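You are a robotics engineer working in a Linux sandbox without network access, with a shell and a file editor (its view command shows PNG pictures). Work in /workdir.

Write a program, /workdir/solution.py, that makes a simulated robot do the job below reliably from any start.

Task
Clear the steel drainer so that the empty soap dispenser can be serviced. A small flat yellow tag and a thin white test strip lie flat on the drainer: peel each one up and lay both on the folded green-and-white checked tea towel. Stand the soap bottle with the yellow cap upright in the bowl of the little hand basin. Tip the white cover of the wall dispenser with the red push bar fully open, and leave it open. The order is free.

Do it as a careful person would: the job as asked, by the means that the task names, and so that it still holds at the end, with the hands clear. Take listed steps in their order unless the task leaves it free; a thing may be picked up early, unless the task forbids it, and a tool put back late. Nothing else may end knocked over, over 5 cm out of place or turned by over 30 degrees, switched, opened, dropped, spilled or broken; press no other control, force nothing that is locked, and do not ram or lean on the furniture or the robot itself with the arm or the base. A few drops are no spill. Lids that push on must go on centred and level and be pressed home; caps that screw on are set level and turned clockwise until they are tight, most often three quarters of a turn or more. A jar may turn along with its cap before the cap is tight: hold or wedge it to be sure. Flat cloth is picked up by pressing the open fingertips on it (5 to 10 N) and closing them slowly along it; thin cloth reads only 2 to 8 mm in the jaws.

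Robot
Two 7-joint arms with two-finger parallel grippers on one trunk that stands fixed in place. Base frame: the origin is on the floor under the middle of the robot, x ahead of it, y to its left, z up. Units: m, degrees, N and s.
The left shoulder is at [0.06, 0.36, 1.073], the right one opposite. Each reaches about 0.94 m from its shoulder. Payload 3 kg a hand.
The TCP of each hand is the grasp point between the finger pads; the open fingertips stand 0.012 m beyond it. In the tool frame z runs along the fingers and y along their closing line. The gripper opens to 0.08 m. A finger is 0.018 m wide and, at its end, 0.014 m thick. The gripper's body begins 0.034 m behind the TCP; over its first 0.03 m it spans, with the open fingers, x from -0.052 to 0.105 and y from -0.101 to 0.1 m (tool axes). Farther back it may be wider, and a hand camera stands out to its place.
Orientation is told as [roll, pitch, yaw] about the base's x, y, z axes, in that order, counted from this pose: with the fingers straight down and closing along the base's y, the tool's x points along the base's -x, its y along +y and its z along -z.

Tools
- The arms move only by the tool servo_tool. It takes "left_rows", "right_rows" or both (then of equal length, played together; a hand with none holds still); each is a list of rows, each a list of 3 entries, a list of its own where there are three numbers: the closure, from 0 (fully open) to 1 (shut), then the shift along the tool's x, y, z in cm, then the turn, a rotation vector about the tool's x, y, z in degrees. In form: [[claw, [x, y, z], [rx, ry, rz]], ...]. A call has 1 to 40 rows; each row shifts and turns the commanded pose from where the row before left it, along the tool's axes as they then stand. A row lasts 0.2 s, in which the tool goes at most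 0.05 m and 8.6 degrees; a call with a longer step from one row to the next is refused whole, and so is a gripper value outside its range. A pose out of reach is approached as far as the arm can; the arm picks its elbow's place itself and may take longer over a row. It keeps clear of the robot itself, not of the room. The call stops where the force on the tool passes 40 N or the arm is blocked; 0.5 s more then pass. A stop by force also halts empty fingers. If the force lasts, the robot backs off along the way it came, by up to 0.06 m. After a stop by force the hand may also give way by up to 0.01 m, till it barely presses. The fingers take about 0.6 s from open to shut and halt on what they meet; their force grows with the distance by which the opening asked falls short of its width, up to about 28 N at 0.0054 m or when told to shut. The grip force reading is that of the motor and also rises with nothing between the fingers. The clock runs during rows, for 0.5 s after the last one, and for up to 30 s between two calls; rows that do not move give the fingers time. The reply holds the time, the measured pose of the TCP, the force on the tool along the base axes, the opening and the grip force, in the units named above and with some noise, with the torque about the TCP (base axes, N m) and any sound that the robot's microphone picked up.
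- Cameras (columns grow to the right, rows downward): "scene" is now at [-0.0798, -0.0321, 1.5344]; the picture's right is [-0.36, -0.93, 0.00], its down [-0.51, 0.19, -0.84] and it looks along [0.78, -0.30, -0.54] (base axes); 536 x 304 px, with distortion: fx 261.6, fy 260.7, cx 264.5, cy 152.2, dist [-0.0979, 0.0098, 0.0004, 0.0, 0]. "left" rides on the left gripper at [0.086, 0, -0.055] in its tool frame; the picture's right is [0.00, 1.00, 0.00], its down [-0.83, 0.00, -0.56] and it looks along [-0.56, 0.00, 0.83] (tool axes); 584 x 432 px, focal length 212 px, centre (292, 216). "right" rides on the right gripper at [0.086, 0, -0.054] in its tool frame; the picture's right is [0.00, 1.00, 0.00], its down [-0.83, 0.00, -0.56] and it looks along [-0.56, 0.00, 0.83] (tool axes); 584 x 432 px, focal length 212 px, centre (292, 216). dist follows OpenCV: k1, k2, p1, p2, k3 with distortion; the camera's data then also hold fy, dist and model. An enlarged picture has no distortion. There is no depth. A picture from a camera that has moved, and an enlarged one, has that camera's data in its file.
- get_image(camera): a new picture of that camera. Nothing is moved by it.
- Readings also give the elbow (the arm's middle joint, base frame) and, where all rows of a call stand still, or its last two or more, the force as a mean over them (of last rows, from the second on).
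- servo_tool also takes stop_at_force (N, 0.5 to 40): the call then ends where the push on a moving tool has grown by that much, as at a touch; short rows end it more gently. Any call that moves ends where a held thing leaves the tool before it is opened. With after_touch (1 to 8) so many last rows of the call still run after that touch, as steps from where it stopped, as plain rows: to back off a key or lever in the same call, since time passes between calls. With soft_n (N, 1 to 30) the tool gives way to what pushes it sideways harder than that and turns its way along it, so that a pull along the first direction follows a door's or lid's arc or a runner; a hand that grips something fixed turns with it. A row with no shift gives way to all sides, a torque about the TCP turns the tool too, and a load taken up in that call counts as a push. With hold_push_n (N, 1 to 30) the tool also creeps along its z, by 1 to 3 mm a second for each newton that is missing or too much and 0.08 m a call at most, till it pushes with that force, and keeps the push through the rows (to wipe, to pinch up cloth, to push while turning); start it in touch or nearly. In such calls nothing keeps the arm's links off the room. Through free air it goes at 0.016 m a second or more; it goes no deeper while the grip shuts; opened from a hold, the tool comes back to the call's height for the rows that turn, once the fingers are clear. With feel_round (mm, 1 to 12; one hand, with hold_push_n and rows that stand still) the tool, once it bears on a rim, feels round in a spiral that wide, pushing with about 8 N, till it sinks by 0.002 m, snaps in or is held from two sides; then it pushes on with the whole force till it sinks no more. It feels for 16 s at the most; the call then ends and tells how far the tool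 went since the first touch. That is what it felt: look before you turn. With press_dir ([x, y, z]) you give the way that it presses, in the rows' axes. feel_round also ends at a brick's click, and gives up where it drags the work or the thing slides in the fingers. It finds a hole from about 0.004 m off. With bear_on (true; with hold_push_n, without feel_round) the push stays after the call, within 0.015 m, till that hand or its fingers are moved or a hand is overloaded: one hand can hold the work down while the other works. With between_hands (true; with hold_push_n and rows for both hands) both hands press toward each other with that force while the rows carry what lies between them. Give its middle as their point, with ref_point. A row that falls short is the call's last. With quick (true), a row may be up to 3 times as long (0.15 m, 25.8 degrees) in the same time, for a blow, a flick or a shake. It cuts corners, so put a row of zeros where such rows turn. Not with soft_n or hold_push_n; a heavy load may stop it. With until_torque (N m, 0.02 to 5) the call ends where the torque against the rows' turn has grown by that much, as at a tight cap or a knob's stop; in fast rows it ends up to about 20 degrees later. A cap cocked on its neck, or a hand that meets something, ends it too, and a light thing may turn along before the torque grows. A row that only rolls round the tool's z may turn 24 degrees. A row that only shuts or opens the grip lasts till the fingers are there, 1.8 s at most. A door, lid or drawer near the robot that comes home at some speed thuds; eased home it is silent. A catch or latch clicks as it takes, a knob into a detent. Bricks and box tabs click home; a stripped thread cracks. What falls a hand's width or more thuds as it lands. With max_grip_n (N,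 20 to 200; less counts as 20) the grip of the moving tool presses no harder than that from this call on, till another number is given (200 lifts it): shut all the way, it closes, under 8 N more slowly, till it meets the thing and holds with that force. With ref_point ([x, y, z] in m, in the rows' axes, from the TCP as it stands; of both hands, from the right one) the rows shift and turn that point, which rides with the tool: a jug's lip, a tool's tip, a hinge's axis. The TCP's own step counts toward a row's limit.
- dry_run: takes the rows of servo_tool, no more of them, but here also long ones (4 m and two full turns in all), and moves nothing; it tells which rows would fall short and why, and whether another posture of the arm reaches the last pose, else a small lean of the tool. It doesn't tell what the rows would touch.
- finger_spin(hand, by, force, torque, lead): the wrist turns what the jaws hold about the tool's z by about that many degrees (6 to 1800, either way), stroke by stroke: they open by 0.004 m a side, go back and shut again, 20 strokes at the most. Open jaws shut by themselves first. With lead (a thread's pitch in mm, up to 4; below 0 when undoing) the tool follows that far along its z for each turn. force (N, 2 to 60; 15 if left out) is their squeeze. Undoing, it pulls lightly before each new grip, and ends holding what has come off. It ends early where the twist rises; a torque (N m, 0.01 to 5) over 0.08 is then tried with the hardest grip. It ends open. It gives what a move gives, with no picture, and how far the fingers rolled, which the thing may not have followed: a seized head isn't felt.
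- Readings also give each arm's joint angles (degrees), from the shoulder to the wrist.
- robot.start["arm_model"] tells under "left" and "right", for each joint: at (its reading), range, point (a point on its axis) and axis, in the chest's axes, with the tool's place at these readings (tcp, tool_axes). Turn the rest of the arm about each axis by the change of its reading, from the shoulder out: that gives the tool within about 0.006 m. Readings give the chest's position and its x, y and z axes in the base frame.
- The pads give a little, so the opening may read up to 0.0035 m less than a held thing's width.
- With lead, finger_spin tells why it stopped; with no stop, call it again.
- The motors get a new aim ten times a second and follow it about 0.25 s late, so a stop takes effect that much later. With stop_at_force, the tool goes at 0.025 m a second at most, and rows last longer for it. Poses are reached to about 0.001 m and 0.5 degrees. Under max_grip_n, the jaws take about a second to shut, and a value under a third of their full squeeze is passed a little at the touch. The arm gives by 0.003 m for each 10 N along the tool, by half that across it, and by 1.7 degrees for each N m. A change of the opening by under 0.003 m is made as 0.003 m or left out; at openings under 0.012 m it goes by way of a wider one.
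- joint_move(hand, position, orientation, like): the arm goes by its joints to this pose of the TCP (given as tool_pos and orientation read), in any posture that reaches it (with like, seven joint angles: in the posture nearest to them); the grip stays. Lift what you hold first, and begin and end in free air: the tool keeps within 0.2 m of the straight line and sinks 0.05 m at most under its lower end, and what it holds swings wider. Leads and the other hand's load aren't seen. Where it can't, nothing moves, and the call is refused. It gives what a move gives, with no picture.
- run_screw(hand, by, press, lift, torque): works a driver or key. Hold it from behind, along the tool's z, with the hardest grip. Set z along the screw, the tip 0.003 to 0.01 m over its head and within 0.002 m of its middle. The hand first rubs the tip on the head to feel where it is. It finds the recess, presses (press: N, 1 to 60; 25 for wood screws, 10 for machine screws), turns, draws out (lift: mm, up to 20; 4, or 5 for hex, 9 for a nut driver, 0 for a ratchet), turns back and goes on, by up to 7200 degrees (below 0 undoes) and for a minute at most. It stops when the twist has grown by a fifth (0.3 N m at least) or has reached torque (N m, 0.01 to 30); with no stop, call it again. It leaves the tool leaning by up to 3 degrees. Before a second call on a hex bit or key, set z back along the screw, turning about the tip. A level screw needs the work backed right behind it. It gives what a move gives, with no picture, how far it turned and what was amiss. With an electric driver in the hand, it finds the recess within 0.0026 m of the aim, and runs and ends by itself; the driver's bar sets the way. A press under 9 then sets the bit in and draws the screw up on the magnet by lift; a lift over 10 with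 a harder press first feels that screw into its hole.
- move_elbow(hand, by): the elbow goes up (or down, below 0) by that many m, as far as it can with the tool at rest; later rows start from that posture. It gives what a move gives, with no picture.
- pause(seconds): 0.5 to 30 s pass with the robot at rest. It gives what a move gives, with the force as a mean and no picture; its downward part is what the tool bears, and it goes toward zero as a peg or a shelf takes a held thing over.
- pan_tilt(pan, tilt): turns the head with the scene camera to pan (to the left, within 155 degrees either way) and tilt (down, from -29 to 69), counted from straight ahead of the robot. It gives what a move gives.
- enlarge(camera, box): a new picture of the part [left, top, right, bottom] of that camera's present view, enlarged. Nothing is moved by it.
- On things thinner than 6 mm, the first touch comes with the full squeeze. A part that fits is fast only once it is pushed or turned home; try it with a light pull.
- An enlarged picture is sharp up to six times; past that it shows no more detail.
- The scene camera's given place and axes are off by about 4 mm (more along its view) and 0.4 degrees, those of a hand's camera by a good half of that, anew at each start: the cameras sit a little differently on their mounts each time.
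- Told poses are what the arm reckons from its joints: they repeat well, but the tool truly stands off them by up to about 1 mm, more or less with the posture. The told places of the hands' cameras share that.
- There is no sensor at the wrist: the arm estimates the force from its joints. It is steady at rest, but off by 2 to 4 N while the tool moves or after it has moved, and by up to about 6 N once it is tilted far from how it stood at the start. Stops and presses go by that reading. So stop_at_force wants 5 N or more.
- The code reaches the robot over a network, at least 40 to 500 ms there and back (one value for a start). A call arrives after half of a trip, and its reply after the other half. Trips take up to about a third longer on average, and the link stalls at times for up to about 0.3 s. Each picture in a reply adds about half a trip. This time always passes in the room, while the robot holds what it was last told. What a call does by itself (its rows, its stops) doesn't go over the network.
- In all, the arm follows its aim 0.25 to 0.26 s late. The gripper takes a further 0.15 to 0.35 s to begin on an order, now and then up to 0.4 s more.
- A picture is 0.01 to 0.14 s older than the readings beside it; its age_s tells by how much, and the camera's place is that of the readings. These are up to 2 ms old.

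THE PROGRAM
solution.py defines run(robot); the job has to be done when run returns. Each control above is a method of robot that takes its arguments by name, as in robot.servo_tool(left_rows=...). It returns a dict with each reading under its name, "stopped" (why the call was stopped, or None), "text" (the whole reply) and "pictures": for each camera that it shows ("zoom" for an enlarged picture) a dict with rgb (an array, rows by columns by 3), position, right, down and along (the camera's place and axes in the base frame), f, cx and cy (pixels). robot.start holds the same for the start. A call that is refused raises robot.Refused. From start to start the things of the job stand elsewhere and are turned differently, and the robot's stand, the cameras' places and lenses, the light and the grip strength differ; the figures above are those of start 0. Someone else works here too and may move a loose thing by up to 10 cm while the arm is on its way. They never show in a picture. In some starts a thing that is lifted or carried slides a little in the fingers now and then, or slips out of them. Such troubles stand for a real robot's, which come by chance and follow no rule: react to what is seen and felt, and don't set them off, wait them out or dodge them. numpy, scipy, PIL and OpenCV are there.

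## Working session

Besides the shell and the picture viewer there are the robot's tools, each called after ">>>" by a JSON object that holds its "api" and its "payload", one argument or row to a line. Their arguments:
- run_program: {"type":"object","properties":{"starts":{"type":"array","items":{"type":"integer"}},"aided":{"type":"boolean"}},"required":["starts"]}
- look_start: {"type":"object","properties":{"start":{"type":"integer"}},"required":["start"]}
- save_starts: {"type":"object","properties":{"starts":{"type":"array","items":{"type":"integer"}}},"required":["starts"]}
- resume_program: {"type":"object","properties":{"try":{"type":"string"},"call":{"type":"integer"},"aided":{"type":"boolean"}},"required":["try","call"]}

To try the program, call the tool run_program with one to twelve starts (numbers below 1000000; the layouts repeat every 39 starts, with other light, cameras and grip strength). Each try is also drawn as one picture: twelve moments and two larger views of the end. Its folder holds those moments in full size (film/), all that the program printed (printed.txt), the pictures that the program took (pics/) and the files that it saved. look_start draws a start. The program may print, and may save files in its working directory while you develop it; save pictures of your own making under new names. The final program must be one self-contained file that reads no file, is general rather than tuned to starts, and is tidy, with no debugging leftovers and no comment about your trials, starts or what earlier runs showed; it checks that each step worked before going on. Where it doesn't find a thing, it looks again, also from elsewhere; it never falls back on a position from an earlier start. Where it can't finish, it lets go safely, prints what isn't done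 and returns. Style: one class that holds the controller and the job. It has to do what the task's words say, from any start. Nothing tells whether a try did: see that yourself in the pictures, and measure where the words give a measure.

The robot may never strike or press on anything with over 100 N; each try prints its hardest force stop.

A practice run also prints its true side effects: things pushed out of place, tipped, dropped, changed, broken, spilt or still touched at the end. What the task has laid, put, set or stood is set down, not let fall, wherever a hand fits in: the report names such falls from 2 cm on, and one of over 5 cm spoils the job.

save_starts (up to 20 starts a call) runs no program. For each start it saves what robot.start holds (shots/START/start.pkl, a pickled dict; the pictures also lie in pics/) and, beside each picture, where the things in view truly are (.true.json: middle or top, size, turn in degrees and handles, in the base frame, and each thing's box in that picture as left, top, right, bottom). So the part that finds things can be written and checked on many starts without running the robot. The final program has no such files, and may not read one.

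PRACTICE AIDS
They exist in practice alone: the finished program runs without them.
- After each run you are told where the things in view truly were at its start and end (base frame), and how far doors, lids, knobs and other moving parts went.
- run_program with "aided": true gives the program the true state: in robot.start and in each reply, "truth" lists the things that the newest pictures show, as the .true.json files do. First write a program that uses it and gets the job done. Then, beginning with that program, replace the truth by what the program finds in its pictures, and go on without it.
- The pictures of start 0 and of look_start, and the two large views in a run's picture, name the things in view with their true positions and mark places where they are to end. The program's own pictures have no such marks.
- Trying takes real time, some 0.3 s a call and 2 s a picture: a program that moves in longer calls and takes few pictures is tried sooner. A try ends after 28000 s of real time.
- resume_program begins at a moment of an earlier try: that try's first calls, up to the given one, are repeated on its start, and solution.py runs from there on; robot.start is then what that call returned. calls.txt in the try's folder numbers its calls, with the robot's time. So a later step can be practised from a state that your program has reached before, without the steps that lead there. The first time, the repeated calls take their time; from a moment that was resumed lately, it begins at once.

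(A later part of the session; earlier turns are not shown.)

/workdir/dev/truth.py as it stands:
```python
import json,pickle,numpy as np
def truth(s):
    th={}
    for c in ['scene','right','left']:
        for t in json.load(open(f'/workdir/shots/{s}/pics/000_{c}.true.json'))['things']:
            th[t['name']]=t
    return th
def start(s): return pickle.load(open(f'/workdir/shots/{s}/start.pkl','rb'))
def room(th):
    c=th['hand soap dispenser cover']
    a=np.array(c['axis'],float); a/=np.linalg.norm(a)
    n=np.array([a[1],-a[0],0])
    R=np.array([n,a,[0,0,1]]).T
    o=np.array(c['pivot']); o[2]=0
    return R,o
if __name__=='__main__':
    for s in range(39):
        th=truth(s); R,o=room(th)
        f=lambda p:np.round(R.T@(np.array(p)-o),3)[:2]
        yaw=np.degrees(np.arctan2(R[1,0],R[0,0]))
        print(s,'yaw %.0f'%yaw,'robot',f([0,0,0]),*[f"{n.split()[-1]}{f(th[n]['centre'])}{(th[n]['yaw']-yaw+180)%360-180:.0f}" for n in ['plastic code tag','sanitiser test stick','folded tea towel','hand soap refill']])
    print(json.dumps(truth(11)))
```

```bash
cd /workdir/runs; cat 051_start3921/calls.txt | awk '{printf "%s:%s:%s  ",$1,$2,substr($4,1,5)} NR%12==0{print ""}'; echo; ls 051_start3921/pics | grep png | grep -v zoom | tr '\n' ' '; cat ../dev/mkexp.py
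```

```text
1:1.3:pan_t  2:1.4:enlar  3:3.0:pan_t  4:3.1:enlar  5:5.0:joint  6:7.3:joint  7:8.8:joint  8:10.2:joint  9:11.6:joint  10:12.8:joint  11:14.1:joint  12:15.2:joint  
13:16.8:joint  14:17.8:servo  15:18.0:get_i  16:20.2:joint  17:21.5:joint  18:23.1:pan_t  19:23.3:enlar  20:25.4:pan_t  21:25.6:enlar  22:27.3:pan_t  23:27.5:enlar  24:28.8:pan_t  
25:28.9:enlar  26:30.8:pan_t  27:30.9:enlar  28:35.5:pan_t  29:35.6:enlar  30:42.6:joint  31:44.0:joint  32:46.1:joint  33:48.2:joint  34:50.4:servo  35:50.5:get_i  36:51.9:servo  
37:52.0:get_i  38:53.1:servo  39:54.8:servo  40:56.6:servo  41:58.3:servo  42:66.9:servo  43:75.6:servo  44:76.6:servo  45:79.1:servo  46:81.1:servo  47:82.5:servo  48:84.4:servo  
49:84.5:get_i  50:86.2:servo  51:87.5:joint  52:89.5:joint  53:90.7:joint  54:92.2:pan_t  55:92.4:enlar  56:94.3:pan_t  57:94.5:enlar  58:96.3:pan_t  59:96.5:enlar  60:98.0:pan_t  
61:98.1:enlar  62:101.9:joint  63:103.9:joint  64:105.2:joint  65:107.2:joint  66:109.4:servo  67:109.5:get_i  68:110.9:servo  69:111.0:get_i  70:112.2:servo  71:114.0:servo  72:116.0:servo  
73:117.5:servo  74:118.5:servo  75:121.3:servo  76:121.5:get_i  77:122.6:servo  78:124.4:servo  79:126.5:servo  80:127.8:servo  81:129.8:servo  82:129.9:get_i  83:132.4:joint  84:134.5:joint  
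85:136.6:joint  86:137.9:joint  87:139.3:joint  88:140.4:joint  89:141.9:pan_t  90:142.1:enlar  91:144.1:pan_t  92:144.2:enlar  93:146.2:pan_t  94:146.3:enlar  95:147.9:pan_t  96:148.1:enlar  
97:150.4:joint  98:151.9:joint  99:153.6:joint  100:155.1:joint  101:157.9:servo  102:158.1:get_i  103:159.9:servo  104:160.1:get_i  105:162.4:pause  106:164.2:servo  107:166.5:joint  108:168.7:joint  
109:170.1:joint  110:171.7:joint  111:173.2:pan_t  112:173.3:enlar  113:175.3:pan_t  114:175.4:enlar  115:177.4:pan_t  116:177.6:enlar  117:179.1:pan_t  118:179.3:enlar  119:183.9:pan_t  120:184.1:enlar  
121:186.6:joint  122:188.2:joint  123:190.4:joint  124:191.8:joint  125:192.8:servo  126:193.0:get_i  127:194.9:servo  128:195.1:get_i  129:196.8:servo  130:198.6:servo  131:200.3:servo  132:201.7:servo  
133:202.7:servo  134:206.6:servo  135:206.7:get_i  136:207.9:servo  137:209.6:servo  138:211.5:servo  139:213.0:servo  140:215.1:servo  141:215.2:get_i  142:217.3:joint  143:219.1:joint  144:221.3:joint  
145:222.8:pan_t  146:222.9:enlar  147:224.9:pan_t  148:225.1:enlar  149:227.0:pan_t  150:227.1:enlar  151:228.4:pan_t  152:228.6:enlar  153:231.4:joint  154:232.6:joint  155:233.7:joint  156:234.8:joint  
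157:236.0:joint  158:237.2:joint  159:238.6:joint  160:239.8:joint  161:241.1:joint  162:242.8:servo  163:242.9:get_i  164:244.6:servo  165:247.4:servo  166:256.1:servo  167:258.8:servo  168:262.4:servo  
169:264.8:servo  170:266.3:servo  171:266.4:get_i  172:268.7:joint  173:270.0:joint  174:271.3:joint  175:272.6:joint  176:273.9:joint  177:275.1:pan_t  178:275.2:enlar  179:277.2:pan_t  180:277.4:enlar  
181:279.3:pan_t  182:279.4:enlar  183:280.8:pan_t  184:280.9:enlar  185:282.9:pan_t  186:283.1:enlar  
000_left.png 000_right.png 000_scene.png 017_right.png 043_right.png 045_right.png 061_right.png 084_right.png 086_right.png 094_right.png 102_right.png 125_left.png 127_left.png 152_left.png 155_left.png 163_left.png 169_left.png 193_right.png 203_right.png import sys
from truth import *
cases={0:('tag','edge',0.0,0),3:('tag','edge',-0.012,0),4:('tag','edge',0.0,90),6:('tag','edge',0.012,45),7:('tag','strip',0.0,90),10:('tag','strip',0.02,0),
 12:('strip','edge',0.0,0),13:('strip','edge',0.03,45),15:('tag','edge',0.022,0),18:('tag','edge',-0.008,90),24:('tag','edge',-0.014,45),26:('strip','tag',0.0,90)}
if len(sys.argv)>1: cases=eval(sys.argv[1])
tab={}
for s,c in cases.items():
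    t=truth(s); k='plastic code tag' if 'plastic code tag' in t else None
    tab[tuple(np.round(t['hand soap refill']['centre'][:2],3).tolist())]=c
open('exp.py','w').write('''
CASES=%r
_Dev=Dev
class Dev(_Dev):
    dropped=False
    def undone(self): return [n for n in super().undone() if n!='cover']
    def survey(self):
        super().survey()
        if not hasattr(self,'case'):
            c=np.array(self.th['hand soap refill']['centre'][:2]); self.case=CASES[min(CASES,key=lambda k:np.linalg.norm(c-k))]; print(self.case)
    def carry(self,hand,name,width,way):
        super().carry(hand,name,width,way)
        if name==self.case[0] and not self.dropped:
            self.dropped=True; _,kind,off,ang=self.case; p,R=self.pose(hand); yaw=np.arctan2(-R[0,1],R[1,1])
            if kind=='edge':
                t=self.things['towel']; a=max(t.yaw+np.arange(4)*np.pi/2,key=lambda a:heading(a)@(p-t.at)); at=t.at+(0.076+off)*heading(a)
            else:
                t=self.things[kind]; a=t.yaw; at=t.at+off*heading(a)
            self.servo(hand,[(np.append(at[:2],p[2]),turn(2,wrap(a+np.radians(ang)-yaw,np.pi))@R)],0.02,0.08)
            self.set_gap(hand,width+0.02); self.snap(hand)
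            raise Trouble('test drop')
'''%tab)
print(list(cases))
```

View /workdir/runs/051_start3921/film.png

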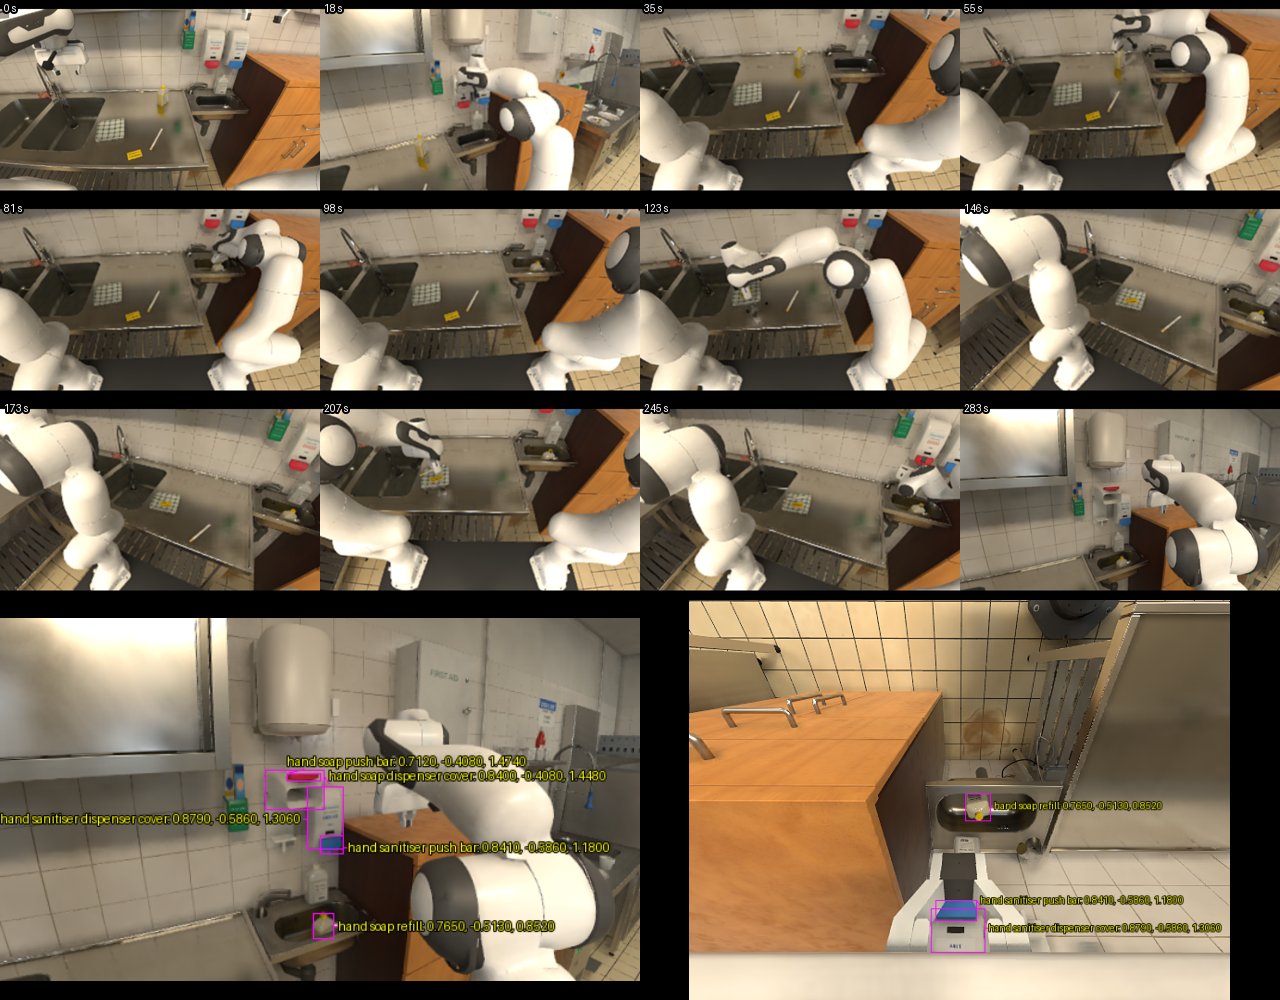

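```bash
cd /workdir; cmp solution.py dev/final_v4.txt && echo same; ls; ls dev; d=$(ls -d */*051_start3921* 2>/dev/null | head -1); echo $d; ls $d; cat $d/printed.txt; wc -l $d/calls.txt
```

```text
same
__pycache__
dev
pics
runs
shots
solution.py
start0
view
aided.py
barshape.py
build.sh
cache.py
calib.py
carry_test.tpl
data.py
devtools.py
draw.py
ends.py
evalhand.py
evalroom.py
evalroom2.py
evalscene.py
exp.py
far.py
final_v1.txt
final_v2.txt
final_v3.txt
final_v4.txt
geo.py
kin.py
legs.py
lib0.py
logged.py
m.py
mkexp.py
mont.py
movecheck.py
old_aided_solution.py
ov.py
p1_head.py
p1b_vision.py
p2_motion.py
p3_see.py
p3a_cam.py
p4_job.py
p5_run.py
plancheck.py
rect.py
replay.py
restcheck.py
routecheck.py
shape.py
show.py
sing.py
slips.py
sub.py
t1.py
t2.py
t3.py
t_fall.py
t_fall0.py
t_fall2.py
taggrip.py
truth.py
v2
v3
v3a
v4
vis.py
runs/051_start3921
calls.txt
film
film.png
pics
printed.txt
solution.py
Trouble: the hand does not see the strip where it was.
The job is done.
186 runs/051_start3921/calls.txt
```

```bash
cd /workdir; cat dev/build.sh; cat dev/logged.py; cat dev/ends.py
```

```text
#!/bin/bash
cd /workdir/dev
if [ "$1" = final ]; then cat p1_head.py p1b_vision.py p2_motion.py p3_see.py p4_job.py p5_run.py > ../solution.py
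else cat p1_head.py p1b_vision.py p2_motion.py p3_see.py p4_job.py logged.py $1 > ../solution.py; fi
python -m py_compile ../solution.py && wc -l ../solution.py


import time, pickle, traceback
np.set_printoptions(precision=4, suppress=True, linewidth=200)
NAMES=dict(tag='plastic code tag',strip='sanitiser test stick',towel='folded tea towel',bottle='hand soap refill'); NAMES[FALLEN]='hand soap refill'
LOG=open('log.txt','w')
def log(*a): print(*a,file=LOG,flush=True)
_print=print
class Dev(Job):
    def __init__(self, robot):
        super().__init__(robot); self.th={}; self.note(robot.start); self.data=[]; self.kind='start'; self.flags=[]
    def note(self,d):
        for t in d.get('truth') or []: self.th[t['name']]=t
    def flag(self,s): self.flags.append(s); log('FLAG',s)
    def call(self,control,**a):
        try: d=super().call(control,**a)
        except self.robot.Refused as e:
            self.flag('refused %s %s'%(control,str(e)[:80])); raise
        self.note(d)
        h=a.get('hand') or ('left' if 'left_rows' in a else 'right' if 'right_rows' in a else None)
        if h and control!='dry_run':
            ex=[l for l in d['text'].split('\n') if not l.startswith(('left_','right_','t:','chest','head','right joints allow','left joints allow'))]
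            ex=[e for e in ex if not e.startswith('stops so far')]; ex=[e[:60]+'..' if 'changed by as much' in e else e for e in ex]
            dq=''; clr=self.clearance(h,self.joints(h)[None],True)[0]
            if 'like' in a:
                de=np.linalg.norm(self.links(h,self.joints(h))[0]-self.links(h,np.radians(a['like']))[0],axis=1).max()
                dq=' dq %.0f de %.3f'%(np.abs(np.array(a['like'])-d[h+'_joint angles']).max(),de)
                if de>0.035: dq+=' like %s'%np.round(a['like']).astype(int).tolist(); self.flag('leg off %.0f cm clr %.3f'%(100*de,clr))
            log('  t%.1f'%d['t'],control[:5],h[0],self.pose(h)[0],'q',np.round(d[h+'_joint angles']).astype(int).tolist(),'F',np.round(np.array(d[h+'_force'])@self.axes,1),'g',d[h+'_finger_gap'],d[h+'_finger_force'],'clr %.3f'%clr+dq,*ex)
        if control in('get_image','enlarge'):
            for cam,pic in (d.get('pictures') or {}).items():
                p=dict(pic); p['rgb']=cv2.imencode('.png',np.ascontiguousarray(pic['rgb']))[1]
                self.data.append(dict(kind=self.kind,cam=cam,pic=p,truth=dict(self.th),seen=[t['name'] for t in d.get('truth') or []],state={k:v for k,v in self.state.items() if k not in('pictures','truth')},gap=dict(self.gap),
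                    origin=self.origin,axes=self.axes,mounts=dict(self.mounts),things={k:tuple(v) for k,v in self.things.items()},pushed=getattr(self,'pushed',0.0)))
        return d
    def view(self,picture,camera,carrier):
        if self.data: self.data[-1]['carrier']=carrier
        return super().view(picture,camera,carrier)
    def true(self,name):
        t=self.th.get(NAMES[name])
        if t is None: return None
        p=self.in_room(t['centre']); p[2]=t['foot_top_z'][0]; yaw=np.radians(t['yaw'])-np.arctan2(self.axes[1,0],self.axes[0,0])
        if name==FALLEN:
            if t['tilt']<60: return None
            a=getattr(self,'pushed',0.0); yaw=a+wrap(yaw+np.pi/2-a,np.pi); p[2]=DRAINER_Z
        if name=='towel': p=p-0.008*heading(yaw+np.pi/2)
        return Thing(p,yaw)
    def err(self,name,thing):
        t=self.true(name)
        if t is None: return ''
        return 'err %s %.0f'%(np.round(1000*(thing.at-t.at)).astype(int),0 if name=='bottle' else np.degrees(wrap(thing.yaw-t.yaw,np.radians(min(180,LOOKS[name].period)))))
    def room_err(self):
        c=self.th.get('hand soap dispenser cover')
        if not c: return ''
        a=unit(c['axis'])@self.axes
        return 'room err %s yaw %.2f'%(np.round(-1000*self.in_room(c['pivot'])[:2],1),np.degrees(np.arctan2(a[0],a[1])))
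    def find_room(self):
        self.kind='room'; super().find_room(); log('ROOM',self.room_err(),{k:np.round(1000*v,1) for k,v in self.mounts.items()}); self.room=self.room_err()
    def refine_room(self,hand):
        self.kind='refine'; super().refine_room(hand); log('REFINED',self.room_err()); self.room+=' -> '+self.room_err()[9:].split('yaw')[0]
    def read_cover(self,view):
        super().read_cover(view); log('COVER #%d %.1f true'%(len(self.data)-1,np.degrees(self.cover)),self.th.get('hand soap dispenser cover',{}).get('now'))
    def recognise(self,view,name,around,radius):
        self.data[-1].setdefault('asked',[]).append((name,around,radius))
        r=super().recognise(view,name,around,radius)
        log('    see #%d'%(len(self.data)-1),self.data[-1]['cam'],name,'NONE' if r is None else '%.2f %s %.0f %s'%(r[0],r[1].at.round(3),np.degrees(r[1].yaw),self.err(name,r[1])),'all',self.last)
        t=self.true(name)
        if r is not None and t is not None and np.linalg.norm(r[1].at-t.at)>0.02: self.flag('false %s %.2f #%d'%(name,r[0],len(self.data)-1))
        return r
    def sightings(self,view,name,around,radius):
        r=super().sightings(view,name,around,radius); self.last=[round(float(s),2) for s,_ in r[:3]]; return r
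    def touch_down(self,hand,pose):
        r=super().touch_down(hand,pose); log('TOUCH',r); return r
    def choose(self,options,*a,**k):
        t0=time.time(); r=super().choose(options,*a,**k)
        log('PLAN',None if r is None else '%s cost %.2f'%(r['hand'],r['cost']),'%.1fs'%(time.time()-t0)); return r
    def survey(self):
        self.kind='survey'; t0=time.time(); super().survey()
        log('SURVEY',{n:(t.at.round(3).tolist(),round(np.degrees(t.yaw)),self.err(n,t)) for n,t in self.things.items()},np.degrees(self.cover),self.vouched,'real %.0f'%(time.time()-t0))
    def search(self,name):
        self.flag('search '+name); self.kind='search'; super().search(name)
    def slide(self,name):
        self.flag('slide '+name); super().slide(name)
    def work(self,name):
        t0=time.time(); log('=== WORK',name); self.kind=name
        try: super().work(name)
        except Trouble as e: log('TROUBLE',e); raise
        finally: log('=== END',name,'real %.0f'%(time.time()-t0),{n:self.th.get(NAMES[n],{}).get('tilt') for n in NAMES})
def run(robot):
    j=Dev(robot); j.room=''
    try: j.run()
    finally:
        pickle.dump(j.data,open('data.pkl','wb')); print(j.room,'|',j.flags)
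import sys,glob,cv2,numpy as np
rows=[]
for r in sorted(glob.glob('/workdir/runs/%s_*'%sys.argv[1])):
    z=sorted(glob.glob(r+'/pics/*_zoom.png'))[-5:]
    ims=[cv2.resize(cv2.imread(f),(190,150),interpolation=cv2.INTER_AREA) for f in (z[0],z[1],z[-1])]
    im=np.hstack(ims); cv2.putText(im,r.split('start')[1],(3,14),0,0.5,(0,255,255),2); rows.append(im)
while len(rows)%2: rows.append(0*rows[0])
cv2.imwrite('/workdir/view/e.png',np.vstack([np.hstack(rows[i:i+2]) for i in range(0,len(rows),2)]))
```

```bash
cd /workdir; cut -c1-220 runs/051_start3921/calls.txt | sed -n 1,186p | awk '{print substr($0,1,110)}' | head -190
```

```text
1 1.3 s pan_tilt
2 1.4 s enlarge
3 3.0 s pan_tilt
4 3.1 s enlarge
5 5.0 s joint_move
6 7.3 s joint_move
7 8.8 s joint_move
8 10.2 s joint_move
9 11.6 s joint_move
10 12.8 s joint_move
11 14.1 s joint_move
12 15.2 s joint_move
13 16.8 s joint_move
14 17.8 s servo_tool
15 18.0 s get_image
16 20.2 s joint_move
17 21.5 s joint_move
18 23.1 s pan_tilt
19 23.3 s enlarge
20 25.4 s pan_tilt
21 25.6 s enlarge
22 27.3 s pan_tilt
23 27.5 s enlarge
24 28.8 s pan_tilt
25 28.9 s enlarge
26 30.8 s pan_tilt
27 30.9 s enlarge
28 35.5 s pan_tilt
29 35.6 s enlarge
30 42.6 s joint_move
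31 44.0 s joint_move
32 46.1 s joint_move
33 48.2 s joint_move
34 50.4 s servo_tool
35 50.5 s get_image
36 51.9 s servo_tool
37 52.0 s get_image
38 53.1 s servo_tool
39 54.8 s servo_tool
40 56.6 s servo_tool
41 58.3 s servo_tool
42 66.9 s servo_tool
43 75.6 s servo_tool
44 76.6 s servo_tool
45 79.1 s servo_tool
46 81.1 s servo_tool
47 82.5 s servo_tool
48 84.4 s servo_tool
49 84.5 s get_image
50 86.2 s servo_tool
51 87.5 s joint_move
52 89.5 s joint_move
53 90.7 s joint_move
54 92.2 s pan_tilt
55 92.4 s enlarge
56 94.3 s pan_tilt
57 94.5 s enlarge
58 96.3 s pan_tilt
59 96.5 s enlarge
60 98.0 s pan_tilt
61 98.1 s enlarge
62 101.9 s joint_move
63 103.9 s joint_move
64 105.2 s joint_move
65 107.2 s joint_move
66 109.4 s servo_tool
67 109.5 s get_image
68 110.9 s servo_tool
69 111.0 s get_image
70 112.2 s servo_tool
71 114.0 s servo_tool
72 116.0 s servo_tool
73 117.5 s servo_tool
74 118.5 s servo_tool
75 121.3 s servo_tool
76 121.5 s get_image
77 122.6 s servo_tool
78 124.4 s servo_tool
79 126.5 s servo_tool
80 127.8 s servo_tool
81 129.8 s servo_tool
82 129.9 s get_image
83 132.4 s joint_move
84 134.5 s joint_move
85 136.6 s joint_move
86 137.9 s joint_move
87 139.3 s joint_move
88 140.4 s joint_move
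89 141.9 s pan_tilt
90 142.1 s enlarge
91 144.1 s pan_tilt
92 144.2 s enlarge
93 146.2 s pan_tilt
94 146.3 s enlarge
95 147.9 s pan_tilt
96 148.1 s enlarge
97 150.4 s joint_move
98 151.9 s joint_move
99 153.6 s joint_move
100 155.1 s joint_move
101 157.9 s servo_tool
102 158.1 s get_image
103 159.9 s servo_tool
104 160.1 s get_image
105 162.4 s pause
106 164.2 s servo_tool
107 166.5 s joint_move
108 168.7 s joint_move
109 170.1 s joint_move
110 171.7 s joint_move
111 173.2 s pan_tilt
112 173.3 s enlarge
113 175.3 s pan_tilt
114 175.4 s enlarge
115 177.4 s pan_tilt
116 177.6 s enlarge
117 179.1 s pan_tilt
118 179.3 s enlarge
119 183.9 s pan_tilt
120 184.1 s enlarge
121 186.6 s joint_move
122 188.2 s joint_move
123 190.4 s joint_move
124 191.8 s joint_move
125 192.8 s servo_tool
126 193.0 s get_image
127 194.9 s servo_tool
128 195.1 s get_image
129 196.8 s servo_tool
130 198.6 s servo_tool
131 200.3 s servo_tool
132 201.7 s servo_tool
133 202.7 s servo_tool
134 206.6 s servo_tool
135 206.7 s get_image
136 207.9 s servo_tool
137 209.6 s servo_tool
138 211.5 s servo_tool
139 213.0 s servo_tool
140 215.1 s servo_tool
141 215.2 s get_image
142 217.3 s joint_move
143 219.1 s joint_move
144 221.3 s joint_move
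145 222.8 s pan_tilt
146 222.9 s enlarge
147 224.9 s pan_tilt
148 225.1 s enlarge
149 227.0 s pan_tilt
150 227.1 s enlarge
151 228.4 s pan_tilt
152 228.6 s enlarge
153 231.4 s joint_move
154 232.6 s joint_move
155 233.7 s joint_move
156 234.8 s joint_move
157 236.0 s joint_move
158 237.2 s joint_move
159 238.6 s joint_move
160 239.8 s joint_move
161 241.1 s joint_move
162 242.8 s servo_tool
163 242.9 s get_image
164 244.6 s servo_tool
165 247.4 s servo_tool
166 256.1 s servo_tool
167 258.8 s servo_tool
168 262.4 s servo_tool
169 264.8 s servo_tool
170 266.3 s servo_tool
171 266.4 s get_image
172 268.7 s joint_move
173 270.0 s joint_move
174 271.3 s joint_move
175 272.6 s joint_move
176 273.9 s joint_move
177 275.1 s pan_tilt
178 275.2 s enlarge
179 277.2 s pan_tilt
180 277.4 s enlarge
181 279.3 s pan_tilt
182 279.4 s enlarge
183 280.8 s pan_tilt
184 280.9 s enlarge
185 282.9 s pan_tilt
186 283.1 s enlarge
```

```bash
cd /workdir; python dev/ends.py 051; cat dev/p4_job.py | head -520
```

```text
    # ------------------------------------------------------------------ resting and taking up work

    def choose_rests(self):
        """Finds postures in which the arms leave the work free and in the head's sight."""
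        work = np.array([*product(np.linspace(*DRAINER[:2], 5), np.linspace(*DRAINER[2:], 5), [DRAINER_Z]),
                         *product(BASIN[:2], BASIN[2:], [DRAINER_Z]),
                         *[self.hook(angle) for angle in np.linspace(0, FULLY_OPEN, 4)]])
        q = np.radians([(swing, tilt, 0, bend, 0, min(180 - tilt - bend, 140), -30)
                        for swing, tilt, bend in product(range(-135, 16, 15), range(-60, 31, 15), range(60, 141, 15))])
        for hand in HANDS:
            wrist = self.balls(hand, q)[:, FIRST_WRIST_BALL:, None, :2]
            apart = np.linalg.norm(wrist - work[:, :2], axis=-1).min((1, 2))
            cost = (self.blocked(hand, q, work).sum(-1) + 100 * np.clip(0.08 - self.clearance(hand, q), 0, None)
                    + 10 * np.clip(0.2 - apart, 0, None) + 0.6 * np.linalg.norm(q - np.radians(READY), axis=1)
                    + 2 * np.clip(-np.radians(35) - q[:, 1], 0, None))
            self.rest[hand] = q[np.argmin(cost)]

    def park(self, hand):
        if hand in self.busy:
            self.travel(hand, self.rest[hand])
            self.busy.remove(hand)

    def take_up(self, plan, what):
        """Brings the hand of a plan to the beginning of its way."""
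        if plan is None:
            raise Trouble(f"neither arm can {what}")
        hand, self.begun = plan["hand"], plan["way"][0]
        self.park(HANDS[hand == "left"])
        self.busy.add(hand)
        self.travel(hand, plan["q"])
        self.set_gap(hand, plan["gap"])
        return hand

    def approach(self, name, planner):
        """Brings a hand close over a thing, till its camera twice finds it in one place; gives the plan."""
        for _ in range(4):
            plan = planner()
            hand = self.take_up(plan, f"take the {name}")
            planned, last = self.things[name], None
            for _ in range(4):
                seen = self.refind(self.snap(hand), name)
                grasp = carried(plan["way"][1], planned, seen)
                if steps(grasp, plan["way"][1], 0.03, 0.25) > 1:
                    break
                if last is not None and steps(grasp, last, 0.006, 0.07) == 1:
                    self.glide(hand, [raised(grasp, 0.022)], 0.02)
                    return dict(plan, way=[grasp, raised(grasp, CARRY), *plan["way"][3:]])
                self.glide(hand, [raised(grasp, 0.045)], 0.02)
                last = grasp
            self.glide(hand, plan["way"][:1])
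            self.refind(self.snap(hand), name)
        del self.things[name]
        raise Trouble(f"the {name} does not stay in place")

    def touch_down(self, hand, pose):
        """Lowers the tool gently to a touch; gives its height over the pose then, or None."""
        for height, step in ((0.005, 0.003), (-0.008, 0.0015)):
            if self.servo(hand, [raised(pose, height)], step, stop_at_force=5):
                return self.pose(hand)[0][2] - pose[0][2]
        return None

    def carry(self, hand, name, width, way):
        """Moves a held thing along a way, the top-heavy bottle slowly, and checks that it is still held."""
        self.servo(hand, way, *((0.02, 0.08) if name in FLAT else (0.008, 0.04)))
        if not -0.005 < self.opening(hand) - width < 0.004:
            raise Trouble(f"the {name} is not in the fingers")
        if steps(self.pose(hand), way[-1], 0.008, 0.06) > 1:
            raise Trouble(f"the {hand} hand fell short with the {name}")

    def let_go(self, hand):
        """Sets down whatever the hand holds, and draws the hand out of the work."""
        self.call("pause", seconds=1)
        if self.gap[hand] == 0 and self.opening(hand) > 0.004:
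            self.servo(hand, [raised(self.pose(hand), -0.2)], 0.005, stop_at_force=5)
            self.set_gap(hand, min(self.opening(hand) + 0.014, FULL_GAP))
        p, R = self.pose(hand)
        lowest = (self.balls(hand, self.joints(hand))[:, 2] - BALLS[:, 4])[FIRST_WRIST_BALL:].min()
        if R[0, 2] > 0.8 and p[0] > -0.3 and abs(p[1]) < 0.05:
            self.servo(hand, [(np.append(-0.33 if "cover" in self.boxes else min(p[0], -0.22), p[1:]), R)], 0.01)
        elif lowest < OVER_DRAINER[-1]:
            self.servo(hand, [raised((p, R), OVER_DRAINER[-1] + 0.006 - lowest)], 0.02)

    # ------------------------------------------------------------------ the bottle

    def plan_bottle(self):
        bottle, options = self.things["bottle"], []
        level = bottle.at[2] + CARRY
        stops = [np.array([x, y, level]) for x, y in BASIN_APPROACH]
        for hand, yaw, lean, swing, aside in product(HANDS, np.radians(range(0, 360, 20)), LEANS,
                                                     np.radians([0, -35, -70, 35]), (-0.025, -0.055, 0.005)):
            height = SIZES["bottle"][2] - CAP_HEIGHT + tips_below(lean)
            grasp = bottle.at + height * UP, downward(yaw, lean)
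            spot = Thing(BASIN_FLOOR + [0, aside, 0], bottle.yaw + swing)
            place = carried(grasp, bottle, spot)
            way = [raised(grasp, 0.06, 0.03), grasp, raised(grasp, CARRY),
                   *[(stop + height * UP, place[1]) for stop in stops], raised(place, level - BASIN_FLOOR[2]), place]
            cost = lean_cost(lean) + 0.2 * abs(swing + 0.4) + 8 * abs(aside + 0.025)
            options.append(dict(hand=hand, way=way, cost=cost, gap=0.07, spot=spot))
        return self.choose(options, ["bottle"])

    def move_bottle(self):
        """Takes the bottle by its cap, carries it round the spout and lowers it till it stands."""
        plan = self.approach("bottle", self.plan_bottle)
        hand, (grasp, *over, place) = plan["hand"], plan["way"]
        if self.servo(hand, [grasp], 0.005, stop_at_force=8):
            raise Trouble("the fingers met something over the bottle")
        self.set_gap(hand, 0)
        del self.things["bottle"]
        self.carry(hand, "bottle", CAP_WIDTH, over[:1])
        self.carry(hand, "bottle", CAP_WIDTH, [*over[1:], raised(place, 0.03)])
        height = self.touch_down(hand, place)
        if height is None or height > 0.016:
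            raise Trouble("the bottle did not meet the floor of the basin")
        self.set_gap(hand, 0.06)
        self.glide(hand, [over[-1]])
        view, self.things["bottle"] = self.snap(hand), plan["spot"]
        self.glide(hand, [over[-2]])
        self.refind(view, "bottle")

    @staticmethod
    def tipping(grasp, fallen, count):
        """The poses in which a hand raises the fallen bottle over its bottom edge, till it hangs upright."""
        pivot = fallen.at - SIZES[FALLEN][0] / 2 * heading(fallen.yaw)
        shares = np.linspace(0, 1, count + 1)[1:]
        turns = turn(2, fallen.yaw) @ turn(1, -np.pi / 2 * shares) @ turn(2, -fallen.yaw)
        return [(pivot + R @ (grasp[0] - pivot) + 0.008 * share ** 2 * UP, R @ grasp[1])
                for share, R in zip(shares, turns)]

    def plan_fallen(self):
        fallen, options = self.things[FALLEN], []
        for hand, flip, slant in product(HANDS, (False, True), np.radians([45, 55, 35, 25, 15, 5])):
            along = SIZES[FALLEN][0] / 2 - CAP_HEIGHT + tips_below(np.pi / 2 - slant)
            grasp = (fallen.at + along * heading(fallen.yaw) + (LOOKS[FALLEN].height + 0.007) * UP,
                     downward(fallen.yaw, -slant) @ turn(2, np.pi * flip))
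            arc = self.tipping(grasp, fallen, 3)
            way = [raised(grasp, 0.15), grasp, *arc, raised(arc[-1], 0.07, 0.03)]
            options.append(dict(hand=hand, way=way, cost=abs(slant - np.pi / 4), gap=0.046))
        return self.choose(options, ["bottle"])

    def right_bottle(self):
        """Takes the fallen bottle by its cap and stands it up again."""
        plan = self.plan_fallen()
        hand = self.take_up(plan, "take the fallen bottle")
        grasp, fallen = plan["way"][1], self.things[FALLEN]
        self.glide(hand, [raised(grasp, 0.06)], 0.02)
        if self.servo(hand, [grasp], 0.005, stop_at_force=8):
            raise Trouble("the fingers met something over the fallen bottle")
        self.set_gap(hand, 0)
        self.carry(hand, "bottle", CAP_WIDTH, [self.pose(hand)])
        arc = self.tipping(grasp, fallen, 15)
        self.carry(hand, "bottle", CAP_WIDTH, arc)
        if self.touch_down(hand, raised(arc[-1], -0.008)) is None:
            raise Trouble("the bottle did not meet the drainer")
        self.set_gap(hand, 0.06)
        self.glide(hand, plan["way"][-1:], 0.01)

    # ------------------------------------------------------------------ the tag and the strip

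    def on_towel(self, name):
        """Whether a flat thing lies well on the towel, and the strip not across the tag."""
        if name not in self.things or "towel" not in self.things:
            return False
        thing = self.things[name]
        edge = outline(thing, *SIZES[name][:2])
        if name == "strip" and self.on_towel("tag"):
            if outside(edge, self.things["tag"], *SIZES["tag"][:2]).min() < -0.006:
                return False
        middle, *over = outside(np.vstack([thing.at, edge]), self.things["towel"], *SIZES["towel"][:2])
        return middle < -0.012 and max(over) < OVERHANG[name] + 0.013

    def room_for(self, points, name):
        """How far points on the drainer are from its rims and from the other things on it."""
        x, y = points[..., 0], points[..., 1]
        room = np.minimum.reduce([x - DRAINER[0], DRAINER[1] - x, y - DRAINER[2], DRAINER[3] - y])
        for other, thing in self.things.items():
            if other != name and not (other == "towel" and towel_high(self.things[name])):
                room = np.minimum(room, outside(points, thing, *SIZES[other][:2]))
        return room.min(-1)

    def pinches(self, name, thing):
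        """The best places along a flat thing for the fingers: shift, room round the fingers, cost."""
        length, width, _ = SIZES[name]
        shifts = np.array([0, -0.15, 0.15, -0.3, 0.3]) * length
        places = Thing(thing.at + shifts[:, None] * heading(thing.yaw), thing.yaw)
        room = self.room_for(fingerprints(places, width + 0.016), name)
        cost = 15 * np.abs(shifts) + 100 * np.clip(0.012 - room, 0, None)
        return [(shifts[k], room[k], cost[k]) for k in np.argsort(cost)[:3] if room[k] > 0]

    def hemmed_in(self, name):
        """Whether a flat thing is known to have no room for the fingers beside it."""
        return name in self.cramped or (name in self.things and not self.pinches(name, self.things[name]))

    def spots(self, name, hand, shift):
        """Places on the towel for a flat thing that is held so far along it, with their costs."""
        towel, (length, width, _) = self.things["towel"], SIZES[name]
        other = "strip" if name == "tag" else "tag"
        along, across = np.array(list(product(np.linspace(-0.03, 0.03, 7), np.linspace(-0.048, 0.048, 25)))).T
        for yaw in towel.yaw + np.radians(range(0, 360, 15)):
            at = towel.at + SIZES["towel"][2] * UP + np.stack([along, across, 0 * along], -1) @ turn(2, yaw).T
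            held = at + shift * heading(yaw)
            edge = outline(Thing(at, yaw), length, width)
            over = outside(edge, towel, *SIZES["towel"][:2]).max(-1)
            cost = (50 * np.clip(over + (0.014 if name == "tag" else 0.004), 0, None) + 3 * np.hypot(along, across)
                    + 4 * np.clip(np.linalg.norm(held - self.shoulder(hand), axis=-1) - 0.75, 0, None))
            cost[over > OVERHANG[name]] = np.inf
            if self.on_towel(other):
                points = np.concatenate([edge, fingerprints(Thing(held, yaw), width + 0.01)], -2)
                apart = outside(points, self.things[other], *SIZES[other][:2]).min(-1)
                cost += np.where(apart > 0.004, 60 * np.clip(0.012 - apart, 0, None), np.inf)
            else:
                cost += 80 * np.clip(0.016 + width / 2 - np.abs(across), 0, None)
            for half in (across < 0, across >= 0):
                k = np.argmin(np.where(half, cost, np.inf))
                if half[k] and cost[k] < np.inf:
                    yield Thing(at[k], yaw), cost[k]

    def ways_to_towel(self, grasp, thing, spots):
        """The ways on from a lifted flat thing to spots on the towel, each with its spot and cost."""
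        for spot, cost in spots:
            place = carried(grasp, thing, spot)
            way = [raised(place, DRAINER_Z + CARRY - TOWEL_Z), place, raised(place, 0.04, 0.06)]
            yield way, spot, cost + 0.15 * abs(wrap(spot.yaw - thing.yaw))

    def plan_flat(self, name):
        thing, options = self.things[name], []
        for hand, (shift, _, pinch_cost) in product(HANDS, self.pinches(name, thing)):
            spots = list(self.spots(name, hand, shift))
            for flip, lean in product((0, np.pi), LEANS):
                at = thing.at + shift * heading(thing.yaw) + tips_below(lean) * UP
                grasp = at, downward(thing.yaw + flip, lean)
                start = [raised(grasp, 0.07, 0.03), grasp, raised(grasp, CARRY)]
                options += [dict(hand=hand, way=start + way, gap=SIZES[name][1] + 0.016, shift=shift,
                                 cost=cost + pinch_cost + lean_cost(lean))
                            for way, _, cost in self.ways_to_towel(grasp, thing, spots)]
        return self.choose(options)

    def move_flat(self, name):
        """Pinches a flat thing by its edges, with the fingertips on the steel, and lays it on the towel."""
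        if self.hemmed_in(name):
            self.slide(name)
        plan = self.approach(name, lambda: self.plan_flat(name))
        hand, (grasp, lifted, *onward), width = plan["hand"], plan["way"], SIZES[name][1]
        height = self.touch_down(hand, grasp)
        if height is None or height > 0.005:
            self.cramped.add(name)
            raise Trouble(f"the fingers did not get down beside the {name}")
        self.set_gap(hand, 0)
        thing = self.things.pop(name)
        self.carry(hand, name, width, [lifted])
        for _ in range(4):
            self.carry(hand, name, width, onward[:1])
            planned = self.things["towel"]
            towel = self.refind(self.snap(hand), "towel")
            spots = self.spots(name, hand, plan["shift"])
            best = self.choose([dict(hand=hand, way=[self.pose(hand), *way], spot=spot,
                                     cost=cost + steps(way[0], onward[0], 0.01, 0.1) / 20)
                                for way, spot, cost in self.ways_to_towel(grasp, thing, spots)], from_here=True)
            if best is None:
                raise Trouble(f"the {hand} hand cannot bring the {name} to the towel")
            onward = best["way"][1:]
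            if np.linalg.norm(towel.at - planned.at) < 0.025:
                break
        self.carry(hand, name, width, onward[:1])
        height = self.touch_down(hand, onward[1])
        if height is None:
            raise Trouble(f"the {name} did not meet the towel")
        self.set_gap(hand, width + 0.01)
        self.servo(hand, [raised(self.pose(hand), 0.02), onward[2]], 0.02)
        self.things[name] = best["spot"]
        self.refind(self.snap(hand), "towel")

    def slide(self, name):
        """Draws a flat thing, under the shut fingertips, to where there is room to pinch it."""
        def plan():
            thing, options = self.things[name], []
            for angle in np.radians(range(0, 360, 30)):
                way_out = 0.035 * heading(angle)
                end = Thing(thing.at + way_out, thing.yaw)
                room = min(self.room_for(fingerprints(end, SIZES[name][1] + 0.016), name),
                           self.room_for(outline(end, *SIZES[name][:2]), name))
                for hand, flip, lean in product(HANDS, np.radians([0, 90, 180, 270]), LEANS[:3]):
                    press = thing.at + (SIZES[name][2] + tips_below(lean)) * UP, downward(thing.yaw + flip, lean)
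                    drawn = press[0] + way_out, press[1]
                    way = [raised(press, 0.07, 0.03), press, press, drawn, raised(drawn, 0.07, 0.03)]
                    options.append(dict(hand=hand, way=way, cost=60 * (0.04 - min(room, 0.04)) + abs(lean), gap=0))
            return self.choose(options)

        self.cramped.discard(name)
        best = self.approach(name, plan)
        hand, (press, _, drawn, clear) = best["hand"], best["way"]
        if self.touch_down(hand, press) is None:
            raise Trouble(f"the fingers did not meet the {name}")
        p, R = self.pose(hand)
        self.servo(hand, [(np.append(drawn[0][:2], p[2]), R)], 0.004, hold_push_n=6, stop_at_force=15)
        self.glide(hand, [raised(self.pose(hand), 0.02), clear])
        self.refind(self.snap(hand), name)

    # ------------------------------------------------------------------ the cover

    @staticmethod
    def hook(angle):
        """Where the TCP of level fingers is that bear the cover by its bar, at this opening."""
        return HINGE + turn(1, angle) @ (BAR_EDGE - HINGE) - [0.004 * np.sin(angle), 0, FINGER_HALF_WIDTH]

    def cover_way(self, R, count):
        """In under the bar, up along its arc and out again."""
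        under = self.hook(self.cover) - (0.014 + 0.02 * np.sin(self.cover)) * UP
        arc = [self.hook(angle) for angle in np.linspace(self.cover, FULLY_OPEN, count)]
        return [(p, R) for p in (under - [0.13, 0, 0], under, *arc, arc[-1] - [0.09, 0, 0])]

    def plan_cover(self):
        options = []
        for hand, yaw, rise, roll in product(HANDS, np.radians([0, -12, 12, -24, 24]), np.radians([0, 8]),
                                             np.radians([0, -15, 15])):
            R = downward(yaw, np.pi / 2 + rise) @ turn(2, np.pi + roll)
            options.append(dict(hand=hand, way=self.cover_way(R, 4), cost=2 * (abs(yaw) + rise + abs(roll)), gap=0))
        return self.choose(options, ["soap dispenser", "cover"])

    def open_cover(self):
        """Lifts the cover on the shut fingers, from under its bar, till it meets its stop."""
        plan = self.plan_cover()
        hand = self.take_up(plan, STEPS["cover"])
        self.refine_room(hand)
        before, under, *arc, _ = self.cover_way(plan["way"][0][1], 18)
        self.glide(hand, [before, raised(under, 0, 0.05)])
        if self.servo(hand, [under], 0.005, stop_at_force=8):
            raise Trouble("the fingers met something under the cover")
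        self.boxes["cover"] = OPEN_COVER
        if self.servo(hand, arc[:-1], 0.008):
            raise Trouble("the cover is stuck")
        self.servo(hand, [arc[-1], (self.hook(FULLY_OPEN + 0.05), arc[-1][1])], 0.002, stop_at_force=6)
        p, R = self.pose(hand)
        self.servo(hand, [(p - [0.025, 0, 0.001], R)], 0.003)
        self.glide(hand, [(p - [0.09, 0, 0], R)], 0.02)
        self.read_cover(self.snap(hand))

    # ------------------------------------------------------------------ the job

    def work(self, name):
        """Does one step of the job, after a search for what the head did not find for it."""
        if name == "cover":
            self.open_cover()
            return
        for needed in ("towel", name) if name in FLAT else (name,):
            if needed not in self.things:
                self.search(needed)
        if name == "bottle" and (self.tries[name] > 1 or FALLEN in self.things):
            seen = self.things.get(FALLEN) or self.things[name]
            self.look_down(name, seen.at)       # from afar, a fallen bottle may pass for a standing one
        if name not in self.undone():
            return
        if name in FLAT:
            self.move_flat(name)
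        elif FALLEN in self.things:
            self.right_bottle()
        else:
            self.move_bottle()

    def undone(self):
        """The steps that the latest pictures do not show as done."""
        bottle = self.things.get("bottle")
        done = {"bottle": bottle is not None and bottle.at[2] < BASIN_FLOOR[2] + 0.01,
                "tag": self.on_towel("tag"), "strip": self.on_towel("strip"),
                "cover": self.cover > FULLY_OPEN - np.radians(5)}
        return [name for name in STEPS if not done[name]]

    def attempt(self, step, *arguments):
        """Tries a step; after trouble it frees the hands, so that the step can be tried again."""
        self.begun = None
        try:
            step(*arguments)
            return True
        except (Trouble, self.robot.Refused) as trouble:
            print(f"Trouble: {trouble}.")
            self.spoilt += [self.begun] if self.begun else []
            for hand in self.busy:
                self.let_go(hand)
            return False

    def run(self):
        try:
            self.calibrate_hands()
            self.find_room()
            self.choose_rests()
            for _ in range(3):
                if self.attempt(self.check_room):
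                    break
            while True:
                for hand in HANDS:
                    self.attempt(self.park, hand)
                self.attempt(self.survey)
                due = [name for name in self.undone() if self.tries[name] < TRIES]
                if not due:
                    break
                if tuple(due[:2]) == FLAT and self.hemmed_in("tag") and not self.hemmed_in("strip"):
                    due.remove("tag")       # it may be the strip that is in the way
                self.tries[due[0]] += 1
                self.attempt(self.work, due[0])
        except (Trouble, self.robot.Refused) as trouble:
            print(f"Giving up: {trouble}.")
        for name in self.undone():
            print(f"Not done: {STEPS[name]}.")
        if not self.undone():
            print("The job is done.")
```

```bash
cd /workdir/dev; grep -n "def servo" -A52 p2_motion.py; ./build.sh
```

```text
292:    def servo(self, hand, way, length=0.03, angle=0.1, **options):
293-        """Moves the tool through the poses in straight lines; tells why it was stopped, if it was."""
294-        claw = float(np.clip(1 - self.gap[hand] / FULL_GAP, 0, 1))
295-        rows, last = [], self.pose(hand)
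296-        for pose in way:
297-            for p, R in zip(*between(last, pose, steps(last, pose, length, angle))):
298-                swing = Rotation.from_matrix(last[1].T @ R).as_rotvec(degrees=True)
299-                rows.append([claw, (100 * (p - last[0]) @ last[1]).tolist(), swing.tolist()])
300-                last = p, R
301-        for first in range(0, len(rows), 40):
302-            stopped = self.call("servo_tool", **{hand + "_rows": rows[first:first + 40]}, **options)["stopped"]
303-            if stopped:
304-                return stopped
305-        return None
306-
307-    def glide(self, hand, way, length=0.03, angle=0.1):
308-        """Moves the tool through free air and checks that it got there."""
309-        stopped = self.servo(hand, way, length, angle)
310-        if stopped or steps(self.pose(hand), way[-1], 0.006, 0.06) > 1:
311-            raise Trouble(f"the {hand} hand fell short ({stopped or 'out of reach'})")
312-
313-    def set_gap(self, hand, gap, **options):
314-        self.gap[hand] = gap
315-        claw = float(np.clip(1 - gap / FULL_GAP, 0, 1))
316-        self.call("servo_tool", **{hand + "_rows": [[claw, [0, 0, 0], [0, 0, 0]]] * 2}, **options)
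1505 ../solution.py
```

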